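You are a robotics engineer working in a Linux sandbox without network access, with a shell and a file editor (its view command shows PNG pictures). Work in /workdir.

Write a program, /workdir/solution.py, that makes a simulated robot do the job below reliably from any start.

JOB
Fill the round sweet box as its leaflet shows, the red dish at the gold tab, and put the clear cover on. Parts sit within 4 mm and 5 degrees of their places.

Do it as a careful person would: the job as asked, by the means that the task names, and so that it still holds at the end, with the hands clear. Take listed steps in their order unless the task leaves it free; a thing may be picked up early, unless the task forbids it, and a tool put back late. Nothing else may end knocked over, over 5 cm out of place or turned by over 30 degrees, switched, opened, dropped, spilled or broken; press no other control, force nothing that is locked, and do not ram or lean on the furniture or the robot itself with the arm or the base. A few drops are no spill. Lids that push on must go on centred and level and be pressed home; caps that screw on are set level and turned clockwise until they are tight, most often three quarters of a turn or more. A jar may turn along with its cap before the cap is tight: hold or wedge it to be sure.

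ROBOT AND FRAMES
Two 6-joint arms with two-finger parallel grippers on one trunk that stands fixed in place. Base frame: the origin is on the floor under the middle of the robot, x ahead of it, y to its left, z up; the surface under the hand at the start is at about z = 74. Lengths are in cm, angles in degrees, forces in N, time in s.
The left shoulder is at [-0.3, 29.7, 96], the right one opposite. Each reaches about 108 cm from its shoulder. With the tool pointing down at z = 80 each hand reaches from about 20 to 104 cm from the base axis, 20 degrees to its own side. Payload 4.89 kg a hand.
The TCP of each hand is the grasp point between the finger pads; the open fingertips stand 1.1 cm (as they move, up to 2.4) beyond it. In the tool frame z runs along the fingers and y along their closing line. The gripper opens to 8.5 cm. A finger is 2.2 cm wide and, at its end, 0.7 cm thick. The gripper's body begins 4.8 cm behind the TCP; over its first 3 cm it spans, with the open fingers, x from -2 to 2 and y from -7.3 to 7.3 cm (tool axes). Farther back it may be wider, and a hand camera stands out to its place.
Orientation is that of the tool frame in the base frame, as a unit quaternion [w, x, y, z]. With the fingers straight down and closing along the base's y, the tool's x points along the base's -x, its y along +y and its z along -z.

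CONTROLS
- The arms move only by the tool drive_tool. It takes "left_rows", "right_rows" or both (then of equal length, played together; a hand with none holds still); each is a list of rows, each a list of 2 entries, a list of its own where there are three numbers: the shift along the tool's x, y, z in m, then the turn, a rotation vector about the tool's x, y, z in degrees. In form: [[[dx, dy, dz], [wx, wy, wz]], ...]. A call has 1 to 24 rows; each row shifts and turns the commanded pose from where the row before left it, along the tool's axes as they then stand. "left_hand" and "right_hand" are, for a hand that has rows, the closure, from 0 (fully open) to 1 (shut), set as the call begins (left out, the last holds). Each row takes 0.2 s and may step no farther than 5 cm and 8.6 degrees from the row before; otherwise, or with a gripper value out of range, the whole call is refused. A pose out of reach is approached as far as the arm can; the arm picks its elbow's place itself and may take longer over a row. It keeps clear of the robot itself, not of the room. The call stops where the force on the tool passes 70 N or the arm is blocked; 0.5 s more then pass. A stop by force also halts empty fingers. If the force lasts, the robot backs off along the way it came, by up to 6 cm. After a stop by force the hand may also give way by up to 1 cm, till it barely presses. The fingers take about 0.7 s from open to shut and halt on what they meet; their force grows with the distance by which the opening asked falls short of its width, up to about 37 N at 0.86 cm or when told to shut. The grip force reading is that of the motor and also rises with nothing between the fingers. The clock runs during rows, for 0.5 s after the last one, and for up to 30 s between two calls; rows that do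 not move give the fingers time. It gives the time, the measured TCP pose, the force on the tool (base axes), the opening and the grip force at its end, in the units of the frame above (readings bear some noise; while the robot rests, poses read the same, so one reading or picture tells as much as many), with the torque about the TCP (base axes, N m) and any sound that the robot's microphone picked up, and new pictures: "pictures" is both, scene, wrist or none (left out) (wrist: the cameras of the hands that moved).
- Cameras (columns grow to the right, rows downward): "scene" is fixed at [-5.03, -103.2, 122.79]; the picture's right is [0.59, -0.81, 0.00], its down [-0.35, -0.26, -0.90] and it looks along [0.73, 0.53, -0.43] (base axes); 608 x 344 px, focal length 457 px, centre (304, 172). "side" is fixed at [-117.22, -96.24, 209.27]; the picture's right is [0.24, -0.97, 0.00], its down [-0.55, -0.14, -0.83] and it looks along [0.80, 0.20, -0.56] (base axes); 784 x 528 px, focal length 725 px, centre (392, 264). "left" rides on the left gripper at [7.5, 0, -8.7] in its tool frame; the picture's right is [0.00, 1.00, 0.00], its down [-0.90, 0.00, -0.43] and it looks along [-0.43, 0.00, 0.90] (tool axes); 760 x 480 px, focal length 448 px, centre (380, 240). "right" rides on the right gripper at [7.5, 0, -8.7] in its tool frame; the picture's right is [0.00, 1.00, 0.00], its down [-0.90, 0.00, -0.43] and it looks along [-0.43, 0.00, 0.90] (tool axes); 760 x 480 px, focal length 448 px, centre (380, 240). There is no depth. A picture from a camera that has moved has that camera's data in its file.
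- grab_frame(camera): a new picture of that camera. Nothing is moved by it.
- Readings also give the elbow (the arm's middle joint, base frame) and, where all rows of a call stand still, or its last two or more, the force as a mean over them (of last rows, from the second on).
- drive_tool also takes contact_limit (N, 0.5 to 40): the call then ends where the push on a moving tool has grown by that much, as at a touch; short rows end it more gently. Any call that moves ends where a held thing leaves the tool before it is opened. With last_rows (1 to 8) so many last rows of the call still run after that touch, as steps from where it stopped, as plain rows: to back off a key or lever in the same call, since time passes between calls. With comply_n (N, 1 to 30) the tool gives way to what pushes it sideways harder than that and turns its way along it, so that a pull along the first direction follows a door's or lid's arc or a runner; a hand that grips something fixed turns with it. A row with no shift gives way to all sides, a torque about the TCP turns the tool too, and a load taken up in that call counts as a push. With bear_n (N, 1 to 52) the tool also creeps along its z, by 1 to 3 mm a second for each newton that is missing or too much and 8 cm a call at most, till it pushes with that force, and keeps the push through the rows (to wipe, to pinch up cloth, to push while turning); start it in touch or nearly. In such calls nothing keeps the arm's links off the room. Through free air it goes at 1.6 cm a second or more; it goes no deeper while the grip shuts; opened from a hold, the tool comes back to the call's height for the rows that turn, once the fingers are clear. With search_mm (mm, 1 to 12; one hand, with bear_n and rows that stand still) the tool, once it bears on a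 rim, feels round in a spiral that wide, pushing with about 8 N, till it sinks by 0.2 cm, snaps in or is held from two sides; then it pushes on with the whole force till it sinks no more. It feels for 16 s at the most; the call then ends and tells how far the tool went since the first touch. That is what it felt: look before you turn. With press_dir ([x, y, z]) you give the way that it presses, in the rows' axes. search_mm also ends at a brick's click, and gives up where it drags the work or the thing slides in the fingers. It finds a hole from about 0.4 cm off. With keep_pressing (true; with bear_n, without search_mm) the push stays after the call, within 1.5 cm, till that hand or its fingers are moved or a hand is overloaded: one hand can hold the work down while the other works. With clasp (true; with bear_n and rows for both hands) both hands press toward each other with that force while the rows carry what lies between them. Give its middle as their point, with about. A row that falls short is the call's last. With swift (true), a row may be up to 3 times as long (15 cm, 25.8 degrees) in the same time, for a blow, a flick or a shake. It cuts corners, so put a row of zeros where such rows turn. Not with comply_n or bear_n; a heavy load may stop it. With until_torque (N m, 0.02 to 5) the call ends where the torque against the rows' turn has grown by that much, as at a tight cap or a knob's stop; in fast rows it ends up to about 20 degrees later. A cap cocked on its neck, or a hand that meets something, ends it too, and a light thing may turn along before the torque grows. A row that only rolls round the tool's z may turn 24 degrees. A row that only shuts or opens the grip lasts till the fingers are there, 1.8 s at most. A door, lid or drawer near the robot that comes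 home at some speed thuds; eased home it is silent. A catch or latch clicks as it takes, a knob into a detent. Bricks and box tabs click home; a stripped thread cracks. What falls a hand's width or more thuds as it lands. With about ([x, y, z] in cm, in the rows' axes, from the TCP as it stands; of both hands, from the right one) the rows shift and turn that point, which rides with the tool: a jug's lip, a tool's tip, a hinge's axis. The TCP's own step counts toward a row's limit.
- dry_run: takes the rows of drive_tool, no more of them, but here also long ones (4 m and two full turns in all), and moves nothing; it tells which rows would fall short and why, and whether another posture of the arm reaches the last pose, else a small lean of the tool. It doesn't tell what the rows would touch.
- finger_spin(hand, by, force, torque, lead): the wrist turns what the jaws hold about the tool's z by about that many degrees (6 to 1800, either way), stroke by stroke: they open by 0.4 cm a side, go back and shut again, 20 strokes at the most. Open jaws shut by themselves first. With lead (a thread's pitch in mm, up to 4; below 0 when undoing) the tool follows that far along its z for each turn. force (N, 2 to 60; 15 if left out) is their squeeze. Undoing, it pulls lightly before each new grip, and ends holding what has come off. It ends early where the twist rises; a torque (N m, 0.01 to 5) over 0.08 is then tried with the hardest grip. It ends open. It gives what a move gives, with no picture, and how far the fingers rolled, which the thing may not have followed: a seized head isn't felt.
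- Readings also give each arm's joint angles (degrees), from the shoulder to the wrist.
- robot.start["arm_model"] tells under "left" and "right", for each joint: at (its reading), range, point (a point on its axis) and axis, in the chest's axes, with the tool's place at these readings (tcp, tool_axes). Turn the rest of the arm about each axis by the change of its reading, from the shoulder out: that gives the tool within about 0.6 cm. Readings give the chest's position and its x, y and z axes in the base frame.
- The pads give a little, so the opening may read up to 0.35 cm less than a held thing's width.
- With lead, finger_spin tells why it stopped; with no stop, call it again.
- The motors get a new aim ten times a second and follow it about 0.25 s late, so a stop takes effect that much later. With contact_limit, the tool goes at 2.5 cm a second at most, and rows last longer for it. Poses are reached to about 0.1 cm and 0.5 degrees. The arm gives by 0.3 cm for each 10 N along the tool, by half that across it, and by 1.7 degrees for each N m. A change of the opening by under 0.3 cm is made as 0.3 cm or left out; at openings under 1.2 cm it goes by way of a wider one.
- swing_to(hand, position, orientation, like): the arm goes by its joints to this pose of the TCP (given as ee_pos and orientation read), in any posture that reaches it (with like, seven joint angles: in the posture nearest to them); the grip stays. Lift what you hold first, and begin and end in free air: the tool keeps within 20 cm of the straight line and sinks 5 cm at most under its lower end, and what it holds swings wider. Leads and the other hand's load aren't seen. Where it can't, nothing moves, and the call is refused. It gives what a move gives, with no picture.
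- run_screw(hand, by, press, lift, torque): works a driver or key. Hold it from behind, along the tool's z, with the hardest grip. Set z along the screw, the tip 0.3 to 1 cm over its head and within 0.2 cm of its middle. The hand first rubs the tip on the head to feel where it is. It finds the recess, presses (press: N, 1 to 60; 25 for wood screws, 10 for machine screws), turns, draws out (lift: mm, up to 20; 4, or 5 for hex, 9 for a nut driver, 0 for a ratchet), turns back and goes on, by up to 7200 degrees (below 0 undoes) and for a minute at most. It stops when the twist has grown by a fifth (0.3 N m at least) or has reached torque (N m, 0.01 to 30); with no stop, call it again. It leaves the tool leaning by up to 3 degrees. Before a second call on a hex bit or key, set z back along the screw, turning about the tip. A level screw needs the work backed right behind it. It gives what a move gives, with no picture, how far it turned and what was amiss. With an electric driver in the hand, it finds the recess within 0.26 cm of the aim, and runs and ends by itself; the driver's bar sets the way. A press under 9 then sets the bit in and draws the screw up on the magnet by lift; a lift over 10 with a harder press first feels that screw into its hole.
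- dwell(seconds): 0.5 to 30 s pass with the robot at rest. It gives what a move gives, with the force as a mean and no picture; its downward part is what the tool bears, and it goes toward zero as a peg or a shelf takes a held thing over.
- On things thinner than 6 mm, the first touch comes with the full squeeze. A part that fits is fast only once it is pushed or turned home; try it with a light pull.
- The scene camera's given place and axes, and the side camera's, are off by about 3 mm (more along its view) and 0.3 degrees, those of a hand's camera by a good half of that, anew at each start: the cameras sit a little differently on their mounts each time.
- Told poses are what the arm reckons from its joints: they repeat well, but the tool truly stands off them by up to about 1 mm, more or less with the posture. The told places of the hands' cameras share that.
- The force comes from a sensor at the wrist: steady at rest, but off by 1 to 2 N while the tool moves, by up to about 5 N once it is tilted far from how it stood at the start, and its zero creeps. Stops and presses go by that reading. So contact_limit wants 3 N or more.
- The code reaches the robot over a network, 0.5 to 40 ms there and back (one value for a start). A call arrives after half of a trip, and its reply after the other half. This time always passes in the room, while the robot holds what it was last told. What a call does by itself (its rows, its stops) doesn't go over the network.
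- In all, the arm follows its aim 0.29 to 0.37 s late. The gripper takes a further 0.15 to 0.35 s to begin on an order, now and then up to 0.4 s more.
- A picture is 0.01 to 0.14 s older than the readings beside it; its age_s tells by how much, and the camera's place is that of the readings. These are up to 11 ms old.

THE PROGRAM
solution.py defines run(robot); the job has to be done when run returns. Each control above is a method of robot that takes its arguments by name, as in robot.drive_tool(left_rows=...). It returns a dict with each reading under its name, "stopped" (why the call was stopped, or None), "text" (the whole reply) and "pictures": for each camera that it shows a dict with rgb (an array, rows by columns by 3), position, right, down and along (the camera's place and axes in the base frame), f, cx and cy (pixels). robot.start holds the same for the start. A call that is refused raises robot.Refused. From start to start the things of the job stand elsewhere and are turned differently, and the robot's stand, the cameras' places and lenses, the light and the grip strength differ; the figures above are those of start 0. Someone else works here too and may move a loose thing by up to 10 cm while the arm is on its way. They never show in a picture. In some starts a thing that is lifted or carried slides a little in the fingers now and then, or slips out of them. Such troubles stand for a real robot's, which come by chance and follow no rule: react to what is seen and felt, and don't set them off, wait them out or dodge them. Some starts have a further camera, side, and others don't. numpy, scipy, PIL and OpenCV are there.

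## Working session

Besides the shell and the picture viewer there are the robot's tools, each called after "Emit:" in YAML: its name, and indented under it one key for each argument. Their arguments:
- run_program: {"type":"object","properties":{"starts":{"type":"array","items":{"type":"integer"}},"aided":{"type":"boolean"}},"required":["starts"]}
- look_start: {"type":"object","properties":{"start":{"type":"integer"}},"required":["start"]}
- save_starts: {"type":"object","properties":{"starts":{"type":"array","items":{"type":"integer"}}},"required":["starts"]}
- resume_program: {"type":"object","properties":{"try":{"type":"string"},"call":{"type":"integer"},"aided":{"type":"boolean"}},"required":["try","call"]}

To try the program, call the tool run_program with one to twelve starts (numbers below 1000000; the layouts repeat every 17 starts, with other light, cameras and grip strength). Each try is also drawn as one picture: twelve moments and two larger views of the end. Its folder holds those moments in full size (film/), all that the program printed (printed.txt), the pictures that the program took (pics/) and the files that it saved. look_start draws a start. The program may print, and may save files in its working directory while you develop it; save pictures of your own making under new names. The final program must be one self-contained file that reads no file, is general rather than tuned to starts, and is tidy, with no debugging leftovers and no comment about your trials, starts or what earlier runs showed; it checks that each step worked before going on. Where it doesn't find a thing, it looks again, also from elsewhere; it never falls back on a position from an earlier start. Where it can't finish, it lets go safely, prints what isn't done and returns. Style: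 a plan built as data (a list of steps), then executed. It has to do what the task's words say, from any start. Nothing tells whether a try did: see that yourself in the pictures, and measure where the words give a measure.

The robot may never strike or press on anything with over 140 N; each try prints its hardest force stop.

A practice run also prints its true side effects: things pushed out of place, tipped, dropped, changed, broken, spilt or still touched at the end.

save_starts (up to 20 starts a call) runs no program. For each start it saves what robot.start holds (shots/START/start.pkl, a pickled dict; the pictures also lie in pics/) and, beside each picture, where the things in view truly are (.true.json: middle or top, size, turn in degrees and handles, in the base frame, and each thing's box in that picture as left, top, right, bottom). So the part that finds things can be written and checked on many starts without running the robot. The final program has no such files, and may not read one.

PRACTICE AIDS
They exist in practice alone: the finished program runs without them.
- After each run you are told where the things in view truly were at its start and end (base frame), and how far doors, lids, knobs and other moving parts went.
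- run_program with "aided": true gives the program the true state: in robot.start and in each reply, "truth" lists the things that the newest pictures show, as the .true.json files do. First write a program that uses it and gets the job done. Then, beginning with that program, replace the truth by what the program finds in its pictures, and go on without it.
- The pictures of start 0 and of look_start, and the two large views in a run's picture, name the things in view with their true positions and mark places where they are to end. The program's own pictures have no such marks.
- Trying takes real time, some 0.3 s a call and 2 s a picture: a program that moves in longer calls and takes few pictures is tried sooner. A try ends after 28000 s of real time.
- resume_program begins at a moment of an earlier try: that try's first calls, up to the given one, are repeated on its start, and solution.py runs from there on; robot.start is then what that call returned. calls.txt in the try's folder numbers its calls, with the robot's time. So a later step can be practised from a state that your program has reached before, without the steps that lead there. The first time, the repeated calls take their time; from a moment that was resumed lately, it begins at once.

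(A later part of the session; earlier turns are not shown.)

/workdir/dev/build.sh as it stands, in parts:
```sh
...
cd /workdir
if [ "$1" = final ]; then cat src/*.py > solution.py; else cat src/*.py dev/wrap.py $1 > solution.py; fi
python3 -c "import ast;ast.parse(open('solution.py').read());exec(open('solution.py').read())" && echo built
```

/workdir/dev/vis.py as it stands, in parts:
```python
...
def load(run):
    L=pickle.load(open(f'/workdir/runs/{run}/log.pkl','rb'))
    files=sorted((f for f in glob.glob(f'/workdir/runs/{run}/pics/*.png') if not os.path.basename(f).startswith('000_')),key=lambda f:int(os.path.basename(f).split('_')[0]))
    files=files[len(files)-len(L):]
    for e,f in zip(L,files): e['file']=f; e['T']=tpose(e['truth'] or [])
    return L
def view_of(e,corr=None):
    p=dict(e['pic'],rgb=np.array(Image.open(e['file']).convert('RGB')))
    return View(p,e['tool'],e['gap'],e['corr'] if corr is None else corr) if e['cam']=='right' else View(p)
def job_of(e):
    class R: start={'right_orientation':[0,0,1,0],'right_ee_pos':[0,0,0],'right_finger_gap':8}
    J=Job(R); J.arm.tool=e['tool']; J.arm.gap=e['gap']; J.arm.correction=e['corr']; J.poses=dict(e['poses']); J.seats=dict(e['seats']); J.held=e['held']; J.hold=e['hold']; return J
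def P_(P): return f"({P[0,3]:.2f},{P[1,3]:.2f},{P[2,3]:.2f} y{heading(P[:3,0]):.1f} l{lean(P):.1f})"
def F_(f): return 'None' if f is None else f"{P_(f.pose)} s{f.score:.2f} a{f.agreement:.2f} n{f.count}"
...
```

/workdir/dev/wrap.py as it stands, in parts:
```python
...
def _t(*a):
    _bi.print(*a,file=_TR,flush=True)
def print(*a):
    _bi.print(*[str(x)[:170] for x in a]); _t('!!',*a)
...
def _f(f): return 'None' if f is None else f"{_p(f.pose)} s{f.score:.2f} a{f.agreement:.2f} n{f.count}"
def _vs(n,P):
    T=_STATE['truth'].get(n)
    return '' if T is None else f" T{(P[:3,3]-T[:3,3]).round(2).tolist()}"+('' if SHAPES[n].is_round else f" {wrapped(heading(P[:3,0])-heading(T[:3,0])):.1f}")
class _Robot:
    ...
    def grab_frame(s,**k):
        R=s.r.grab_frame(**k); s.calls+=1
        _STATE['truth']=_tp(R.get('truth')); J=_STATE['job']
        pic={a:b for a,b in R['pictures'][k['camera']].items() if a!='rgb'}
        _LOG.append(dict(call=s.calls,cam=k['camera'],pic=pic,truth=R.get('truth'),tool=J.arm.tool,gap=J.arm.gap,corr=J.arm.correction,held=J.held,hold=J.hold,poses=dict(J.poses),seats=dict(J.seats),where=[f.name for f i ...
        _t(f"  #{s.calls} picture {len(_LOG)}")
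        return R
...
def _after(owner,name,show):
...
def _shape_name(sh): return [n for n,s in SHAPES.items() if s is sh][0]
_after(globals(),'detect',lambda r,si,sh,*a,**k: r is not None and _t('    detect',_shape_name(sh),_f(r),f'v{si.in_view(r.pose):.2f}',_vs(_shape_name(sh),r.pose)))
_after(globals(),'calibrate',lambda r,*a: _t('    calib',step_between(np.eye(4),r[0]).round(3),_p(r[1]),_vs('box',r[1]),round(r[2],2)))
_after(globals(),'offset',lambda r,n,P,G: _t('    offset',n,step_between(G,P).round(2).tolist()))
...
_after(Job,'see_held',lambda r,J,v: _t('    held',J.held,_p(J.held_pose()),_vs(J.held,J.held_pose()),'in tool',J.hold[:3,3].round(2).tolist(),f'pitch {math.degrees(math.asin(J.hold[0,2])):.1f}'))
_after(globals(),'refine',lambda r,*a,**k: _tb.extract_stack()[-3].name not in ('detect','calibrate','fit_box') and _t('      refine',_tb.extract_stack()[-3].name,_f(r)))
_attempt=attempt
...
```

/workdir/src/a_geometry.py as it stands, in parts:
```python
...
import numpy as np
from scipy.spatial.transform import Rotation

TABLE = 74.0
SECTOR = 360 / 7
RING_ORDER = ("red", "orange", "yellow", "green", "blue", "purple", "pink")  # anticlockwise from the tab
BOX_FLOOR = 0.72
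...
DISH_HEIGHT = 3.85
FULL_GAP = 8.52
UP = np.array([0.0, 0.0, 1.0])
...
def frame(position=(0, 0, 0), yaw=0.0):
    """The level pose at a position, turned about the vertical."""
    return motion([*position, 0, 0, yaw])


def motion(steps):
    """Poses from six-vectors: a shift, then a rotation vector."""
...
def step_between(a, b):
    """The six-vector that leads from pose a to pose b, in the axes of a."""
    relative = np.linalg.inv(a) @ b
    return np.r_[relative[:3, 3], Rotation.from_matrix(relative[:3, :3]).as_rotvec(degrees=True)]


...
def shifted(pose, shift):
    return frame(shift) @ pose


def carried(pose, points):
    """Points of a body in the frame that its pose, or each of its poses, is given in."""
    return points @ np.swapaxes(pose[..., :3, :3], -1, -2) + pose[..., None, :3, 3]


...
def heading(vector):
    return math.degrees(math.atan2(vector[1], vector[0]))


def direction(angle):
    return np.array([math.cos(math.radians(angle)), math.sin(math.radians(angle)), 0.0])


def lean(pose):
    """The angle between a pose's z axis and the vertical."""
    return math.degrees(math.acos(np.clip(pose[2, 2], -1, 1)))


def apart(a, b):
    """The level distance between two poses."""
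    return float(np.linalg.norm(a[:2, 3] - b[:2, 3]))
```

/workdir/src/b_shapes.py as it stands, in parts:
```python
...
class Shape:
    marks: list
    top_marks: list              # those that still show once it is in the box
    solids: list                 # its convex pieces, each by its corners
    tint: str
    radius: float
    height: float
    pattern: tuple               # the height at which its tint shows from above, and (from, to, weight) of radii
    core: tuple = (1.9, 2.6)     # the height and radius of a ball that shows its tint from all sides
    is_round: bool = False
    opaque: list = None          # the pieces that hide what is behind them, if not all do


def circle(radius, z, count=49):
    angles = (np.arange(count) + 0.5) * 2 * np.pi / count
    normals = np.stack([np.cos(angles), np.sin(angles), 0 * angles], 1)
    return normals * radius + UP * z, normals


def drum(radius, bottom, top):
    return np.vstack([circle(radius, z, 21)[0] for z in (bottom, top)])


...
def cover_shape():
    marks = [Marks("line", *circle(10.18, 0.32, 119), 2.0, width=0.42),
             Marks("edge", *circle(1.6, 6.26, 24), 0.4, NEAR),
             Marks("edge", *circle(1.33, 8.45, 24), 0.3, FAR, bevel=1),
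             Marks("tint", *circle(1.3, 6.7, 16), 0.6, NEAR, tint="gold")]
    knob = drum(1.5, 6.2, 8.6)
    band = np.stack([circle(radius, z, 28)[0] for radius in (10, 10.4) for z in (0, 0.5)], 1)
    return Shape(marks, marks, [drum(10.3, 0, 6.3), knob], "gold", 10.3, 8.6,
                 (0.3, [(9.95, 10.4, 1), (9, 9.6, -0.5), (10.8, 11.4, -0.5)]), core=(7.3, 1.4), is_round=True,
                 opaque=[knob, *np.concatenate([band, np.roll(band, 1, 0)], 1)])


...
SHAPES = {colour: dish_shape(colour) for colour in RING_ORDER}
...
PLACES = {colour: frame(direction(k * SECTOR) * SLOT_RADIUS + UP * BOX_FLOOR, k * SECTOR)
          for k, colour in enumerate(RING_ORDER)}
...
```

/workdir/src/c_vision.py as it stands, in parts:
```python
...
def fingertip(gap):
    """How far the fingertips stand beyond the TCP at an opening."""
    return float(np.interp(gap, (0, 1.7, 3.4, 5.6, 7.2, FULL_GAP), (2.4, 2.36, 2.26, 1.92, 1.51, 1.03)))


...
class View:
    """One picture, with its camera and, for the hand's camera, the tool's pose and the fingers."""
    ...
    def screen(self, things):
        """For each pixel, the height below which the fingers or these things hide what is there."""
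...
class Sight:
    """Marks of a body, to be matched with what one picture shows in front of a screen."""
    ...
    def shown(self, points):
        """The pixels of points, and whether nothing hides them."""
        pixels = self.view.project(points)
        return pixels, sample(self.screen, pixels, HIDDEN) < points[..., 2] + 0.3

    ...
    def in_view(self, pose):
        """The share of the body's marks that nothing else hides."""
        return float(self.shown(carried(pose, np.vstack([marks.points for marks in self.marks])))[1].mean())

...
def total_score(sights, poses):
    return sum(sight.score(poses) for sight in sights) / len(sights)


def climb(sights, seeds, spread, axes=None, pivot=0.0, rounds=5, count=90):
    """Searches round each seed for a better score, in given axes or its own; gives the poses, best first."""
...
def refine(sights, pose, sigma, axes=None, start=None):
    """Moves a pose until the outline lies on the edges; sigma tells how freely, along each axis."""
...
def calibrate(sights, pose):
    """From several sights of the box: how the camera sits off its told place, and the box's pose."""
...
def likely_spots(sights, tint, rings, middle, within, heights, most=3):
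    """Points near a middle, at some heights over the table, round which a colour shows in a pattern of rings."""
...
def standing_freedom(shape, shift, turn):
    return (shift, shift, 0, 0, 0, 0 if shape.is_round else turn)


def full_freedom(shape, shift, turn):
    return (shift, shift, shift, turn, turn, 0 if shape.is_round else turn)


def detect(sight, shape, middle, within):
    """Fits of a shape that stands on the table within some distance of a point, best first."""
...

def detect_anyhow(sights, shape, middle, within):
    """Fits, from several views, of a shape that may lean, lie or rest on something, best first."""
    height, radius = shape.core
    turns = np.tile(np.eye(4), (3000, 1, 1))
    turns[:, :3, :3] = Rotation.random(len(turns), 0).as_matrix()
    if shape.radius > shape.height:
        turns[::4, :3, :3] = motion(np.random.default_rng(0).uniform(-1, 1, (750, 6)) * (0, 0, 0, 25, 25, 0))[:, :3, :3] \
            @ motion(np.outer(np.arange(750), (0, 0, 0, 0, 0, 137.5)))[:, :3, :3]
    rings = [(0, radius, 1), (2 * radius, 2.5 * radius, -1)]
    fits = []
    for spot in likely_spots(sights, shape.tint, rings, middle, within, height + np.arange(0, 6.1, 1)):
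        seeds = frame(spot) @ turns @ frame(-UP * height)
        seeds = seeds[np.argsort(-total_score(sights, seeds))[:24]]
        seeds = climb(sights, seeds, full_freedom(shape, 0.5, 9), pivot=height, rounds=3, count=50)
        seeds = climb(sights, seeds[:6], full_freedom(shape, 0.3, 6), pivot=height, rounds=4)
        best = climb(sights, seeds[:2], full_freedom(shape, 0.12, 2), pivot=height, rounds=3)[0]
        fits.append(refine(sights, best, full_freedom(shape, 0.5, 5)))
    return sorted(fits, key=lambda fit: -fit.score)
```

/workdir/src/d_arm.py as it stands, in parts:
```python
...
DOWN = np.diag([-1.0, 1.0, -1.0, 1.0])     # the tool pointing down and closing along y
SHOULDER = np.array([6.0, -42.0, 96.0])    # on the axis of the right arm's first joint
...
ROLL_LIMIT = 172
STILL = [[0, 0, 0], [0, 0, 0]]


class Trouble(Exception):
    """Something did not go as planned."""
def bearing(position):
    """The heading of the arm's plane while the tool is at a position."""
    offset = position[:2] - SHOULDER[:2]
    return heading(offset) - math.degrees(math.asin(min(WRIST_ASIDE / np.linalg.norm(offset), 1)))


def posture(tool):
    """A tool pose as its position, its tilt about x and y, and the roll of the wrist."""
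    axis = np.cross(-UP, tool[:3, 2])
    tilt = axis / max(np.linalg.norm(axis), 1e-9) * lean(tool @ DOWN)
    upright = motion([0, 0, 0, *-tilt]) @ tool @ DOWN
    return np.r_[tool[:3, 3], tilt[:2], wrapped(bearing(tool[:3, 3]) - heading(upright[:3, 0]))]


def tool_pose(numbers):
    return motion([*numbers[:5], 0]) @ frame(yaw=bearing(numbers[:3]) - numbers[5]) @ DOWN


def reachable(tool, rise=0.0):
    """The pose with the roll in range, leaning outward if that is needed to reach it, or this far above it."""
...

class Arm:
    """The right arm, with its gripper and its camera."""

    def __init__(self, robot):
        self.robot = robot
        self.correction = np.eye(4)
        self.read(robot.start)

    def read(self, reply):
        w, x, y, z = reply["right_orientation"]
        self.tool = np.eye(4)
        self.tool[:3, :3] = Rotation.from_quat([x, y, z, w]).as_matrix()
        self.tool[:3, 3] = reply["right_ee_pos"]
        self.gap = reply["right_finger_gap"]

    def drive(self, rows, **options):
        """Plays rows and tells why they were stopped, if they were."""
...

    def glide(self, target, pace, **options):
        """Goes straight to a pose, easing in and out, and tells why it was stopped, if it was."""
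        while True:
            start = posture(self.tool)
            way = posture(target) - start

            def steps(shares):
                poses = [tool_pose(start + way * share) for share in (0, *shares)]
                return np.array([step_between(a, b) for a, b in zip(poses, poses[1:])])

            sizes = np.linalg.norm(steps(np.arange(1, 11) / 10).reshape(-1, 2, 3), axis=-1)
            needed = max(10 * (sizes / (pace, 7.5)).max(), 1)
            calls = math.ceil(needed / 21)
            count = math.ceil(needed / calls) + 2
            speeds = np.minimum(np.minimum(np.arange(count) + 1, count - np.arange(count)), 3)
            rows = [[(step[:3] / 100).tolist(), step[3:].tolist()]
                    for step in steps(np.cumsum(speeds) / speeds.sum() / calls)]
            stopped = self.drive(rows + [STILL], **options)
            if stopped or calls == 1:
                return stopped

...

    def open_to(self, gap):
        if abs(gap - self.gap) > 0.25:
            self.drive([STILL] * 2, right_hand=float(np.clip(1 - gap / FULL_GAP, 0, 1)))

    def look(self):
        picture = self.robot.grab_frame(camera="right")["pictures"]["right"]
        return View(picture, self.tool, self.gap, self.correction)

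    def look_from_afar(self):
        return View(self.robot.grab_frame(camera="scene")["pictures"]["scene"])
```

```bash
cd /workdir; python3 - <<'E'
s=open('src/c_vision.py').read()
i=s.index("def detect_anyhow")
s=s[:i]+'''def detect_anyhow(sights, shape, middle, within):
    """Fits, from several views, of a shape that may lean, lie or rest on something, best first."""
    height, radius = shape.core
    random, count = np.random.default_rng(0), 800 if shape.is_round else 3000
    leans = np.arccos(random.uniform(math.cos(math.radians(shape.most_lean)), 1, count))
    first, last = random.uniform(0, 2 * np.pi, (2, count))
    turns = np.tile(np.eye(4), (count, 1, 1))
    turns[:, :3, :3] = Rotation.from_euler("ZYZ", np.c_[first, leans, last]).as_matrix()
    rings = [(0, radius, 1), (2 * radius, 2.5 * radius, -1)]
    fits = []
    for spot in likely_spots(sights, shape.tint, rings, middle, within, height + np.arange(7)):
        seeing = [sight for sight in sights if sight.shown(spot[None])[1][0]] or sights
        seeds = frame(spot) @ turns @ frame(-UP * height)
        seeds = seeds[np.argsort(-total_score(seeing, seeds))[:24]]
        seeds = climb(seeing, seeds, full_freedom(shape, 0.5, 9), pivot=height, rounds=3, count=50)
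        seeds = climb(seeing, seeds[:6], full_freedom(shape, 0.3, 6), pivot=height, rounds=4)
        best = climb(seeing, seeds[:2], full_freedom(shape, 0.12, 2), pivot=height, rounds=3)[0]
        fits.append(refine(seeing, best, full_freedom(shape, 0.5, 5)))
    return sorted(fits, key=lambda fit: -fit.score)
'''
open('src/c_vision.py','w').write(s)
s=open('src/b_shapes.py').read()
s=s.replace("    opaque: list = None ","    most_lean: float = 180       # at which it can come to rest\n    opaque: list = None ")
s=s.replace("                 opaque=[knob","                 most_lean=35, opaque=[knob")
open('src/b_shapes.py','w').write(s)
s=open('src/a_geometry.py').read()
s=s.replace("from scipy.spatial.transform","from scipy.spatial import ConvexHull\nfrom scipy.spatial.transform")
open('src/a_geometry.py','w').write(s)

s=open('src/d_arm.py').read()
i=s.index("    def glide"); j=s.index("    def open_to")
s=s[:i]+'''    def glide(self, target, pace, bend=STRAIGHT, **options):
        """Goes to a pose, easing in and out, and tells why it was stopped, if it was."""
        start = posture(self.tool)
        way = posture(target) - start

        def steps(first, shares):
            poses = [first] + [tool_pose(start + way * share + np.r_[swerve(bend, share), 0, 0, 0, 0]) for share in shares]
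            return np.array([step_between(a, b) for a, b in zip(poses, poses[1:])])

        shares = np.linspace(0, 1, 25)
        sizes = np.linalg.norm(steps(self.tool, shares[1:]).reshape(-1, 2, 3), axis=-1)
        progress = np.r_[0, np.cumsum((sizes / (pace, 7.5)).max(1) + 1e-3)]     # in rows at full pace
        calls = math.ceil(progress[-1] / 21)
        count = math.ceil(progress[-1] / calls) + 2
        speeds = np.minimum(np.minimum(np.arange(count) + 1, count - np.arange(count)), 3)
        for call in range(calls):
            stations = (call + np.cumsum(speeds) / speeds.sum()) / calls * progress[-1]
            rows = [[(step[:3] / 100).tolist(), step[3:].tolist()]
                    for step in steps(self.tool, np.interp(stations, progress, shares))]
            stopped = self.drive(rows + [STILL], **options)
            if stopped:
                return stopped
        return None

    def move(self, target, pace=3.5, bend=STRAIGHT):
        """Goes to a pose through free air."""
        for bend in (bend, STRAIGHT, STRAIGHT):
            stopped = self.glide(target, pace, bend)
            if stopped:
                raise Trouble(stopped)
            miss = step_between(self.tool, target)
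            if np.linalg.norm(miss[:3]) < 0.3 and np.linalg.norm(miss[3:]) < 1.5:
                return
        raise Trouble("a pose is out of reach")

    def rise_to(self, z, pace=2.0):
        if self.tool[2, 3] < z - 0.25:
            self.move(reachable(at_height(self.tool, z)), pace)

    def feel_to(self, target, force, pace=0.25):
        """Goes slowly to a pose and tells whether a touch ended the move."""
        return bool(self.glide(target, pace, contact_limit=force))

    def rest(self):
        self.drive([STILL] * 4)

'''+s[j:]
s=s.replace("STILL = [[0, 0, 0], [0, 0, 0]]","STILL = [[0, 0, 0], [0, 0, 0]]\nSTRAIGHT = np.zeros((2, 2))")
s=s.replace('''class Arm:''','''def swerve(bend, share):
    """How far a bent way lies off the straight one; a bend is a level pull near each of its ends."""
    return 3 * share * (1 - share) * ((1 - share) * bend[..., 0, :] + share * bend[..., 1, :])


def hand_points(gap):
    """Points on the outside of the fingers, the gripper's body, the camera and the wrist, in the tool frame."""
    fingers = [(x, sign * (gap / 2 + side * (0.7 + 0.2 * up)), fingertip(gap) - up)
               for x in (-1.1, 0, 1.1) for sign in (1, -1) for side in (0, 1) for up in range(4)]
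    body = [(x, y * (gap / 2 + 3), z) for x in (-2.5, 2.5) for y in (-1, -0.5, 0, 0.5, 1) for z in (-4.8, -8)]
    camera = [(x, y, z) for x in (6, 10) for y in (-3, 3) for z in (-6.5, -11)]
    return np.vstack([fingers, body, camera, drum(5, -24, -14)])


class Arm:''')
open('src/d_arm.py','w').write(s)
s=open('src/a_geometry.py').read()
s=s.replace('''def carried(''','''def at_height(pose, z):
    return shifted(pose, UP * (z - pose[2, 3]))


def levelled(pose, z):
    return frame((*pose[:2, 3], z), heading(pose[:3, 0]))


def carried(''')
open('src/a_geometry.py','w').write(s)
E
cat > src/e_handling.py <<'E'

# ---------------------------------------------------------------- grasps and ways

CLEARANCE = 1.4      # of a carried part over what it passes
FACES = {name: [ConvexHull(solid).equations for solid in shape.solids] for name, shape in SHAPES.items()}


@dataclass
class Grip:
    """A way to hold a part: the pads close on a middle point, with the TCP some way behind that."""
    middle: tuple
    back: float
    width: float
    yaws: tuple              # of the tool on the part
    pitches: tuple = (0,)    # about the closing line
    cost: float = 0.0
    fits_box: bool = True    # whether the part can be put in its place like this

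    @property
    def opening(self):
        return max(self.width + 1.15, min(self.width + 2.6, 5.5))


ALL_ROUND, STEEP = tuple(range(0, 360, 15)), tuple(range(-135, 136, 15))
DISH_GRIPS = [Grip((0, 0, 1.9), 2.2, 5.57, (90, -90)),
              Grip((0, 0, 1.9), 2.7, 5.57, (90, -90), cost=1.5),
              Grip((0, 0, 1.9), 1.9, 5.57, (90, -90), (-30, -15, 15, 30), 2, False),
              Grip((0, 0, 1.9), 1.0, 5.57, (90, -90), STEEP, 3, False),
              *(Grip((0.46, -0.54 * sign, 1.9), 2.3, 6.53, (sign * SECTOR / 2, sign * SECTOR / 2 + 180),
                     (-15, 0, 15), 5, False) for sign in (1, -1))]
GRIPS = {colour: DISH_GRIPS for colour in RING_ORDER}
GRIPS["pot"] = [Grip((0, 0, 4.4), 1.7, 1.75, ALL_ROUND), Grip((0, 0, 1.75), 1.0, 6.35, ALL_ROUND, STEEP, 3, False)]
GRIPS["cover"] = [Grip((0, 0, 7.4), 1.65, 2.65, ALL_ROUND)]


def pitched(angle):
    return motion([0, 0, 0, 0, angle, 0])


def lowest(name, pose):
    return min(carried(pose, solid)[:, 2].min() for solid in SHAPES[name].solids)


def room(points, things):
    """About how far points stay from the table and from things; below zero, they reach into them."""
    least = points[:, 2].min() - TABLE
    for name, pose in things.items():
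        local = carried(np.linalg.inv(pose), points)
        least = min(least, *((local @ faces[:, :3].T + faces[:, 3]).max(1).min() for faces in FACES[name]))
    return least


def strain(tool, gap, things):
    """How awkward a tool pose is: leaning, above all away from the robot, at the wrist's limit or touching."""
    tilt = lean(tool @ DOWN)
    away = max(-tool[:3, 2] @ direction(bearing(tool[:3, 3])), 0)
    return (tilt / 10 + max(tilt - 45, 0) + 8 * away + 0.4 * max(abs(posture(tool)[5]) + tilt / 2 - ROLL_LIMIT, 0)
            + 14 * max(0.25 - room(carried(tool, hand_points(gap)), things), 0))


def best_grasp(name, things, failed):
    """The grip that suits a part as it lies, with the tool's pose in the part's frame."""
    pose, place = things[name], things["box"] @ PLACES[name]
    options = []
    for grip in GRIPS[name]:
        for yaw in grip.yaws:
            for pitch in grip.pitches:
                hand = frame(grip.middle, yaw) @ pitched(pitch) @ frame(UP * grip.back) @ DOWN
                tool = pose @ hand
                if lean(tool @ DOWN) > 55:
                    continue
                roll = posture(tool)[5]
                cost = grip.cost + abs(pitch) / 8 + 2 * (pitch < -30) + strain(tool, grip.opening, things)
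                cost += 4 * sum(np.linalg.norm(step_between(tool, other) / (1, 1, 1, 20, 20, 20)) < 1 for other in failed)
                if grip.fits_box and not SHAPES[name].is_round:
                    last = posture(place @ hand)[5]
                    cost += abs(last - roll) / 300 + 8 * (abs(last) > ROLL_LIMIT - 4)
                else:
                    cost += abs(roll) / 200
                options.append((cost, grip, hand))
    if not options:
        raise Trouble(f"there is no way to take the {name} part as it lies")
    return min(options, key=lambda option: option[0])[1:]


def depth_in(area, points):
    """How far level points lie inside the convex hull of an area's corners."""
    sides = ConvexHull(area).equations
    return -(points @ sides[:, :2].T + sides[:, 2]).max(-1)


def best_way(name, start, end, things, area):
    """The bend of a way that keeps a part over bare table where it can, and the height that its foot needs."""
    shares = np.linspace(0, 1, 41)[:, None]
    span = np.linalg.norm(end - start)
    bends = np.random.default_rng(0).normal(size=(3000, 1, 2, 2)) * np.linspace(0, 0.8 * span, 3000)[:, None, None, None]
    ways = start + (end - start) * shares + swerve(bends, shares)
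    radius = SHAPES[name].radius
    risk = 1 + 30 * (depth_in(np.vstack([area, start, end]), ways) < -0.5)
    for other, pose in things.items():
        margin = 1.5 if other == "cover" else -1
        over = np.linalg.norm(ways - pose[:2, 3], axis=-1) < SHAPES[other].radius + radius + margin
        risk = risk + over * (2 if other == "box" else 4)
    best = (risk[:, 1:] * np.linalg.norm(np.diff(ways, axis=1), axis=-1)).sum(1).argmin()
    tops = [TABLE + DISH_HEIGHT]
    for other, pose in things.items():
        for solid in SHAPES[other].solids:
            corners = carried(pose, solid)
            if np.linalg.norm(ways[best, :, None] - corners[:, :2], axis=-1).min() < radius + 1.2:
                tops.append(corners[:, 2].max())
    return bends[best, 0], max(tops) + CLEARANCE


def bare_spot(name, near, things, area):
    """A point of the table with room to stand a part on, within easy reach."""
    ticks = np.arange(-50, 50, 2.0)
    points = np.stack(np.meshgrid(ticks, ticks), -1).reshape(-1, 2) + near
    free = np.min([np.linalg.norm(points - pose[:2, 3], axis=1) - SHAPES[other].radius - SHAPES[name].radius
                   for other, pose in things.items()], 0)
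    depth = depth_in(area, points)
    reach = np.linalg.norm(points - SHOULDER[:2], axis=1)
    worth = (np.minimum(free, 7) + np.minimum(depth, 4) + 10 * np.minimum(np.minimum(free - 1, depth), 0)
             - np.linalg.norm(points - near, axis=1) / 20 - np.maximum(np.abs(reach - 62) - 14, 0) / 4)
    return points[worth.argmax()]
E
rm src/e_job.py; cat > src/f_job.py <<'E'

# ---------------------------------------------------------------- the job

TRAVEL_HEIGHT = TABLE + 12.5      # empty fingers pass over everything here
# Views of the box, as (height over the table, roll of the wrist).
BOX_VIEWS = ((26, 0), (15, -110), (15, 0), (15, 110))
# Views of the table, as (distance beyond the box, distance to its left, roll of the wrist), and their height.
SURVEY_VIEWS = ((-15, 28, 30), (-25, 0, 30), (5, 15, -60), (5, -20, 160), (-25, -10, -60), (5, 28, 60), (-10, 0, -160))
SURVEY_HEIGHT = 38


def offset(name, pose, goal):
    """How far a part is from a goal: sideways, upward and in angle."""
    step = step_between(goal, pose)
    angle = lean(np.linalg.inv(goal) @ pose) if SHAPES[name].is_round else np.linalg.norm(step[3:])
    return np.linalg.norm(step[:2]), step[2], angle


def convincing(fit):
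    return fit.score > 0.45 and fit.agreement > 0.6 and fit.count > 25


class Job:
    def __init__(self, robot):
        self.start = robot.start
        self.arm = Arm(robot)
        self.poses = {}          # where the box and each loose part were last seen
        self.seats = {}          # the pose of each finished part in the frame of the box
        self.doubtful = set()    # things that may have fallen or moved since they were seen
        self.known_table = []    # points at which something has stood
        self.failed = []         # tool poses at which a grasp did not work
        self.held = None         # the name of the part in the fingers
        self.hold = None         # its pose in the tool frame
        self.grip = None

    # ------------------------------------------------------------ what is where

    def held_pose(self):
        return self.arm.tool @ self.hold

    def things(self, but=None, box=None):
        """The poses of all known things but one, with the box where it is or at a pose to try."""
        things = dict(self.poses) if box is None else dict(self.poses, box=box)
        things.update({name: things["box"] @ seat for name, seat in self.seats.items()})
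        if self.held:
            things[self.held] = self.held_pose()
        things.pop(but, None)
        return things

    def area(self):
        """Corners of a region that is known to be table."""
        return np.vstack([self.known_table, carried(self.poses["box"], circle(7.5, 0, 12)[0])[:, :2]])

    # ------------------------------------------------------------ seeing

    def sight(self, view, name):
        return Sight(view, SHAPES[name].marks, view.screen(self.things(but=name)))

    def box_sight(self, view, pose):
        """The box together with the tops of the parts that are in it."""
        tops = [replace(marks, points=carried(seat, marks.points), normals=marks.normals @ seat[:3, :3].T,
                        weight=marks.weight / 3) for name, seat in self.seats.items() for marks in SHAPES[name].top_marks]
        return Sight(view, SHAPES["box"].marks + tops, view.screen(self.things(but="box", box=pose)))

    def fit_box(self, view, pose, spread):
        for size in (spread, spread / 3):
            pose = climb([self.box_sight(view, pose)], [pose], (size, size, 0, 0, 0, 8 * size), rounds=3, count=60)[0]
        return refine([self.box_sight(view, pose)], pose, (1, 1, 0, 0, 0, 5))

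    def turned_to_tab(self, views, pose):
        """Of the seven turns that suit the dividers, the one that suits the tab and the dishes."""
        turns = [pose @ frame(yaw=k * SECTOR) for k in range(7)]
        return max(turns, key=lambda turn: total_score([self.box_sight(view, turn) for view in views], turn[None])[0])

    def see_box(self, view, within=14):
        """Brings the box's pose up to date from a view, and tells whether it could."""
        fit = self.fit_box(view, self.poses["box"], 0.2)
        if fit.agreement < 0.65 or fit.count < 40:
            sight = Sight(view, SHAPES["box"].marks, view.screen({self.held: self.held_pose()} if self.held else {}))
            fits = [self.fit_box(view, self.turned_to_tab([view], rough.pose), 0.3)
                    for rough in detect(sight, SHAPES["box"], self.poses["box"][:3, 3], within)]
            fit = max(fits, key=lambda other: other.score, default=fit)
            if fit.agreement < 0.65 or fit.count < 100:
                return False
        self.poses["box"] = fit.pose
        return True

    def spot(self, view, name, middle, within):
        """Looks for a thing that stands on the table, clear of the box and the cover."""
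        sight = self.sight(view, name)
        large = [pose for other, pose in self.poses.items() if other != name and other in ("box", "cover")]
        for fit in detect(sight, SHAPES[name], middle, within):
            if convincing(fit) and sight.in_view(fit.pose) > 0.55 and all(apart(fit.pose, pose) > 12 for pose in large):
                return fit
        return None

    def see_held(self, view):
        """Brings the held part's pose in the fingers up to date."""
        sights = [Sight(view, SHAPES[self.held].marks, view.fingers)]
        tool, expected = self.arm.tool, self.held_pose()
        fits = []
        for slide, swing in ((0.2, 0.7), (0.7, 6)):
            start = climb(sights, [expected] * 4, (slide, 0.05, 0.7, 0, swing, 0), axes=tool)[0]
            fits.append(refine(sights, expected, (0.5, 0.1, 1, 0.2, swing, 0.3), axes=tool, start=start))
        fit = fits[fits[1].count > 1.15 * fits[0].count]
        if fit.agreement < 0.45:
            raise Trouble(f"the {self.held} part is not in the fingers as expected")
        self.hold = np.linalg.inv(tool) @ fit.pose

    # ------------------------------------------------------------ moving the empty hand

    def travel(self, target):
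        """Goes over everything on the table to a pose, or to above it if it is low."""
        self.arm.rise_to(TRAVEL_HEIGHT)
        self.arm.open_to(FULL_GAP)
        self.arm.move(reachable(at_height(target, max(target[2, 3], TRAVEL_HEIGHT))), pace=4.5)

    def look_from(self, position, height, roll):
        self.arm.rise_to(TABLE + min(height, 30), pace=4)
        self.travel(tool_pose(np.r_[position[:2], TABLE + height, 0, 0, roll]))
        return self.arm.look()

    def first_views(self):
        here = self.arm.tool[:3, 3]
        if "box" not in self.poses:
            yield View(self.start["pictures"]["right"], self.arm.tool, self.arm.gap)
        for roll in (0, -80, -160, 80):
            yield self.look_from(here, SURVEY_HEIGHT, roll)
        yield self.arm.look_from_afar()

    def survey_views(self):
        middle = self.poses["box"][:3, 3]
        ahead = heading(middle - SHOULDER)
        for beyond, left, roll in SURVEY_VIEWS:
            yield self.look_from(middle + beyond * direction(ahead) + left * direction(ahead + 90), SURVEY_HEIGHT, roll)

    # ------------------------------------------------------------ finding things

    def find_box(self):
        """Finds the box and its tab, and learns from it how the camera sits on the hand."""
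        fit = next(filter(None, (self.spot(view, "box", self.arm.tool[:3, 3], 55) for view in self.first_views())), None)
        if not fit:
            raise Trouble("the box is not to be seen")
        self.poses["box"] = fit.pose
        views, poses = [], []
        for height, roll in BOX_VIEWS:
            views.append(self.look_from(self.poses["box"][:3, 3], height, roll))
            if not self.see_box(views[-1]):
                raise Trouble("the box is not where it was")
            poses.append(self.poses["box"])
        if max(apart(pose, poses[-1]) for pose in poses) > 1.5:
            raise Trouble("the box has moved")
        pose = self.turned_to_tab(views, poses[-1])
        correction, self.poses["box"], error = calibrate([self.box_sight(view, pose) for view in views], pose)
        if error > 0.7:
            raise Trouble("the views of the box disagree")
        self.arm.correction = correction

    def find_box_again(self):
        for height, roll in ((30, 0), (SURVEY_HEIGHT, 120), (SURVEY_HEIGHT, -120), (20, 60)):
            if self.see_box(self.look_from(self.poses["box"][:3, 3], height, roll), within=25):
                self.doubtful.discard("box")
                return
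        raise Trouble("the box is not to be seen")

    def find_parts(self, *names):
        """Looks over the table, from one place after another, until these parts are found."""
        middle, views, best = self.poses["box"][:3, 3], [], {}
        for view in self.survey_views():
            views.append(view)
            for name in names:
                fit = self.spot(view, name, middle, 60)
                if fit and (name not in best or fit.score > best[name].score):
                    best[name], self.poses[name] = fit, fit.pose
            if all(name in best and best[name].score > 0.6 for name in names):
                break
        self.known_table += [fit.pose[:2, 3] for fit in best.values()]
        self.doubtful -= set(best)
        for name in names:
            if name not in best:
                fits = detect_anyhow([self.sight(view, name) for view in views], SHAPES[name], middle, 60)
                if not fits or fits[0].score < 0.35:
                    raise Trouble(f"the {name} part is not to be seen")
                self.poses[name] = fits[0].pose
                self.doubtful.add(name)

    def look_closely(self, name):
        """Looks at a standing part from over its grasp, and tells whether it is there or near."""
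        for _ in range(3):
            before = self.poses[name]
            hand = best_grasp(name, self.things(), self.failed)[1]
            self.travel(shifted(before @ hand, UP * 6))
            fit = self.spot(self.arm.look(), name, before[:3, 3], 14)
            if not fit or fit.agreement < 0.7:
                return False
            self.poses[name] = fit.pose
            if apart(before, fit.pose) < 2:
                return True
        return False

    def examine(self, name):
        """Looks from three sides for a part that may have fallen, and tells whether it was found."""
        shape = SHAPES[name]
        for _ in range(2):
            before = self.poses[name]
            views = [self.look_from(before[:3, 3], 17 + 1.3 * shape.radius, roll) for roll in (-120, 0, 120)]
            fits = detect_anyhow([self.sight(view, name) for view in views], shape, before[:3, 3], 20)
            if not fits or fits[0].score < 0.35:
                return False
            self.poses[name] = fits[0].pose
            if apart(before, fits[0].pose) < 5:
                self.see_box(views[-1], within=5)
                self.doubtful.discard(name)
                return True
        return False

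    def locate(self, name):
        """Finds out just how a part lies, looking farther afield only if it has to."""
        for _ in range(2):
            if name not in self.doubtful and self.look_closely(name) or self.examine(name):
                return
            self.find_parts(name)
        raise Trouble(f"the {name} part does not show clearly")

    # ------------------------------------------------------------ taking and carrying a part

    def pick(self, name):
        arm, shape, pose = self.arm, SHAPES[name], self.poses[name]
        grip, hand = best_grasp(name, self.things(), self.failed)
        grasp = reachable(pose @ hand, rise=TRAVEL_HEIGHT - (pose @ hand)[2, 3])
        near = grasp @ frame(-UP * (3 if grip.fits_box else 6))
        if apart(arm.tool, near) > 2.5 or np.linalg.norm(step_between(arm.tool, near)[3:]) > 20:
            self.travel(shifted(near, UP * 3))
        arm.open_to(grip.opening)
        arm.move(near)
        self.failed.append(grasp)
        if arm.feel_to(grasp, force=6, pace=0.3):
            raise Trouble(f"the fingers touched something on their way to the {name} part")
        view = arm.look()
        fit = refine([Sight(view, shape.marks, view.fingers)], pose, (0.2, 0.2, 0.05, 0, 0, 2))
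        if fit.score < 0.35:
            raise Trouble(f"the {name} part is no longer between the fingers")
        arm.open_to(0)
        # The closing pads centre the part and square it; only what lies in their plane is left as it was.
        off = step_between(fit.pose @ hand, arm.tool) * (1, 0, 1, 0, 1, 0)
        self.held, self.hold, self.grip = name, np.linalg.inv(hand @ motion(off)), grip
        self.check_grip()
        self.failed.pop()

    def is_holding(self):
        return self.held is not None and abs(self.arm.gap - self.grip.width) < 0.5

    def check_grip(self):
        if not self.is_holding():
            raise Trouble(f"the {self.held} part is not held")

    def carry_over(self, target):
        """Takes the held part, clear of everything else, to above a tool pose."""
        arm, name = self.arm, self.held
        others, end = self.things(but=name), target @ self.hold
        bend, foot = best_way(name, self.held_pose()[:2, 3], end[:2, 3], others, self.area())
        z = foot + max(tool[2, 3] - lowest(name, tool @ self.hold) for tool in (arm.tool, target))
        arm.rise_to(z, pace=1.2)
        self.check_grip()
        arm.move(reachable(at_height(target, z)), 2.5, bend)
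        self.check_grip()

    def release(self, wider):
        arm, name, pose = self.arm, self.held, self.held_pose()
        arm.open_to(arm.gap + wider)
        self.held, self.poses[name] = None, pose
        arm.move(reachable(arm.tool @ frame(-UP * 6)), pace=1.2)

    def set_down(self):
        name = self.held
        self.arm.feel_to(shifted(self.arm.tool, UP * (TABLE - 0.4 - lowest(name, self.held_pose()))), force=5)
        self.release(1.5)
        if lean(self.poses[name]) > 10 or self.poses[name][2, 3] > TABLE + 1.2:
            self.doubtful.add(name)
        else:
            self.poses[name] = levelled(self.poses[name], TABLE)

    def set_aside(self):
        """Stands the held part on a bare spot, as upright as the hand can turn it."""
        name, others = self.held, self.things(but=self.held)
        spot = bare_spot(name, self.held_pose()[:2, 3], others, self.area())
        pitch = np.clip(heading((-self.hold[2, 2], self.hold[0, 2])), -38, 48)
        tools = [frame((*spot, 0), yaw) @ pitched(pitch) @ DOWN for yaw in ALL_ROUND]
        tools = [shifted(tool, UP * (TABLE - lowest(name, tool @ self.hold))) for tool in tools]
        roll = posture(self.arm.tool)[5]
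        self.carry_over(min(tools, key=lambda tool: strain(tool, self.grip.opening, others)
                            + (abs(posture(tool)[5] - roll) + abs(posture(tool)[5])) / 200))
        self.set_down()

    # ------------------------------------------------------------ putting it in

    def seated_tool(self):
        """The tool pose that has the held part in its place; a round one keeps its turn."""
        goal = self.poses["box"] @ PLACES[self.held]
        if SHAPES[self.held].is_round:
            goal = frame(goal[:3, 3], heading(self.held_pose()[:3, 0]))
        return goal @ np.linalg.inv(self.hold)

    def held_offset(self):
        return offset(self.held, self.held_pose(), self.poses["box"] @ PLACES[self.held])

    def put_in(self):
        """Lines the held part up over its place by sight and lowers it until it is felt to sit."""
        arm = self.arm
        for _ in range(8):
            self.carry_over(self.seated_tool())
            view = arm.look()
            self.see_held(view)
            if not self.see_box(view):
                self.doubtful.add("box")
                raise Trouble("the box is not where it was")
            aside, _, angle = self.held_offset()
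            if aside > 0.3 or angle > 2.5:
                continue
            seated = self.seated_tool()
            if aside > 0.06 or angle > 0.8:
                arm.move(at_height(seated, arm.tool[2, 3]))
            arm.feel_to(shifted(seated, -UP * 0.2), force=7)
            self.check_grip()
            if self.held_offset()[1] < 0.3:
                return
        raise Trouble(f"the {self.held} part does not go into its place")

    def accept(self, name, pose):
        """Counts a part as finished if it lies in its place, and tells whether it does."""
        seat = np.linalg.inv(self.poses["box"]) @ pose
        aside, above, angle = offset(name, seat, PLACES[name])
        if aside > 0.33 or above > 0.3 or angle > 4:
            return False
        self.seats[name] = levelled(seat, BOX_FLOOR)
        self.poses.pop(name, None)
        return True

    def confirm(self, name, view):
        """Checks in a view that a part sits in its place; if not, it is in doubt."""
        shape, expected = SHAPES[name], self.things()[name]
        self.seats.pop(name, None)
        self.poses[name] = expected = levelled(expected, TABLE + BOX_FLOOR)
        sights = [Sight(view, shape.top_marks, view.screen(self.things(but=name)))]
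        start = climb(sights, [expected], standing_freedom(shape, 0.15, 1.5))[0]
        fit = refine(sights, start, standing_freedom(shape, 0.5, 5))
        if not (fit.agreement > 0.55 and fit.score > 0.4 and self.accept(name, fit.pose)):
            self.doubtful.add(name)
        return name in self.seats

    def fit_part(self, name):
        for _ in range(4):
            if "box" in self.doubtful:
                self.find_box_again()
            self.locate(name)
            if self.accept(name, self.poses[name]):
                return
            self.pick(name)
            if not self.grip.fits_box:
                self.set_aside()
                continue
            self.put_in()
            self.release(1.3 if SHAPES[name].is_round else 0.65)
            self.arm.open_to(FULL_GAP)
            self.arm.rise_to(TABLE + (30 if name == "cover" else 0))
            view = self.arm.look()
            self.see_box(view, within=3)
            if self.confirm(name, view):
                return
        raise Trouble(f"the {name} part does not sit right")

    def review(self, *names):
        """Checks from above that these parts are all in their places, and sees to any that is not."""
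        view = self.look_from(self.poses["box"][:3, 3], 30, 0)
        if not self.see_box(view):
            self.doubtful.add("box")
        for name in [name for name in names if name not in self.seats or not self.confirm(name, view)]:
            self.fit_part(name)

    def withdraw(self):
        self.arm.rise_to(TABLE + 30, pace=3)

    def let_go(self):
        """After trouble: sets down what the fingers still hold, and lifts them clear."""
        self.arm.rest()
        if self.is_holding():
            try:
                self.set_aside()
            except Trouble:
                self.arm.rest()
        if self.is_holding():
            self.set_down()
        if self.held:
            self.poses[self.held] = levelled(self.held_pose(), TABLE)
            self.doubtful.add(self.held)
            self.arm.open_to(min(self.arm.gap + 1, FULL_GAP))
            self.held = None
        self.arm.rise_to(TRAVEL_HEIGHT, pace=1.2)


# ---------------------------------------------------------------- the plan

DISHES = ("yellow", "orange", "red", "pink", "purple", "blue", "green")     # in the leaflet's order
PLAN = [("find the box and its tab", Job.find_box, ()),
        ("find the parts", Job.find_parts, (*DISHES, "pot", "cover")),
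        *((f"put the {colour} dish in", Job.fit_part, (colour,)) for colour in DISHES),
        ("check the ring of dishes", Job.review, DISHES),
        ("put the pot in the middle", Job.fit_part, ("pot",)),
        ("put the cover on", Job.fit_part, ("cover",)),
        ("take the hand away", Job.withdraw, ())]
ATTEMPTS = 7


def attempt(job, title, action, arguments):
    """Tries one step of the plan until it has worked, and tells whether it has."""
    for _ in range(ATTEMPTS):
        try:
            action(job, *arguments)
            return True
        except Trouble as trouble:
            print(f"{title}: {trouble}")
        try:
            job.let_go()
        except Trouble as trouble:
            print(f"letting go: {trouble}")
    return False


def run(robot):
    job = Job(robot)
    for index, step in enumerate(PLAN):
        if not attempt(job, *step):
            print("Not done: " + "; ".join(title for title, _, _ in PLAN[index:]))
            return
    print("The box is filled and covered.")
E
python3 - <<'E'
s=open('dev/wrap.py').read()
i=s.index("_after(globals(),'detect'"); j=s.index("_after(globals(),'calibrate'")
s=s[:i]+'''_after(globals(),'detect',lambda r,si,sh,*a,**k: r and _t('    detect',_shape_name(sh),_f(r[0]),f'v{si.in_view(r[0].pose):.2f}',_vs(_shape_name(sh),r[0].pose)))
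_after(globals(),'detect_anyhow',lambda r,si,sh,*a,**k: [_t('    anyhow',_shape_name(sh),_f(f),_vs(_shape_name(sh),f.pose)) for f in r])
_after(globals(),'best_grasp',lambda r,n,*a: _t('    grasp',n,'grip',GRIPS[n].index(r[0]),'pitch',round(heading((-r[1][2,2],r[1][2,0]))),'lean',round(lean(a[0][n]@r[1]@DOWN))))
_after(globals(),'best_way',lambda r,n,*a: _t('    way',r[0].round(0).tolist(),round(r[1]-TABLE,1)))
'''+s[j:]
s=s.replace("not in ('detect','calibrate','fit_box')","not in ('detect','detect_anyhow','calibrate','fit_box')")
s=s.replace("seats=dict(J.seats),","seats=dict(J.seats),doubtful=set(J.doubtful),")
open('dev/wrap.py','w').write(s)
E
dev/build.sh
cat > dev/t4.py <<'E'
exec(open('/workdir/dev/vis.py').read())
for run in ('007_start0','007_start1','007_start2','007_start3'):
    L=load(run); J=job_of(L[3]); views=[view_of(e) for e in L[:4]]
    pose=J.turned_to_tab(views,J.fit_box(views[-1],L[3]['poses']['box'],.2).pose)
    c,P,err=calibrate([J.box_sight(v,pose) for v in views],pose)
    print(run,step_between(np.eye(4),c).round(3),P_(P),P_(L[3]['T']['box']),round(err,2))
L=load('007_start2'); e=L[102]; J=job_of(e); vs=[view_of(L[i]) for i in (102,104,105)]
t0=time.time()
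for f in detect_anyhow([J.sight(v,'green') for v in vs],SHAPES['green'],np.array([62,-46,74.]),20): print(F_(f))
print(time.time()-t0,P_(e['T']['green']))
f=detect_anyhow([J.sight(v,'green') for v in vs],SHAPES['green'],np.array([62,-46,74.]),20)[0]
J.poses['green']=f.pose; t0=time.time(); g,h=best_grasp('green',J.things(),[]); print(g,h.round(2),time.time()-t0)
t0=time.time(); g,h=best_grasp('pot',J.things(),[]); print(g.width,h.round(2),time.time()-t0)
J.known_table=[p[:2,3] for p in L[8]['poses'].values()]
t0=time.time(); print(best_way('pot',J.poses['pot'][:2,3],J.poses['box'][:2,3],J.things(but='pot'),J.area()),time.time()-t0, bare_spot('green',f.pose[:2,3],J.things(but='green'),J.area()))
E
python3 dev/t4.py
```

```text
built
007_start0 [ 0.037  0.161 -0.031  0.008  0.158  0.047] (61.92,-55.96,74.00 y-44.3 l0.0) (62.05,-55.87,74.00 y-44.0 l0.0) 0.22
007_start1 [-0.145  0.245  0.105  0.021  0.034  0.038] (63.22,-56.03,74.00 y134.0 l0.0) (63.23,-55.95,74.00 y134.0 l0.0) 0.13
007_start2 [ 0.037  0.001 -0.012  0.034  0.103  0.016] (63.73,-54.20,74.00 y-45.7 l0.0) (63.67,-54.15,74.00 y-46.0 l0.0) 0.21
007_start3 [ 0.359  0.072  0.139 -0.078 -0.175 -0.154] (61.50,-64.94,74.00 y129.9 l0.0) (61.48,-64.89,74.00 y130.0 l0.0) 0.16
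(63.81,-42.72,78.18 y127.3 l130.5) s0.54 a0.59 n98
(61.94,-38.87,76.42 y-140.7 l118.2) s0.47 a0.48 n91
(59.96,-38.88,81.60 y-18.5 l109.5) s0.39 a0.27 n33
5.023496866226196 (62.60,-41.20,73.90 y127.0 l0.0)Traceback (most recent call last):
  File "/workdir/dev/t4.py", line 12, in <module>
    J.poses['green']=f.pose; t0=time.time(); g,h=best_grasp('green',J.things(),[]); print(g,h.round(2),time.time()-t0)
                                                 ~~~~~~~~~~^^^^^^^^^^^^^^^^^^^^^^^
  File "<string>", line 792, in best_grasp
Trouble: there is no way to take the green part as it lies
```

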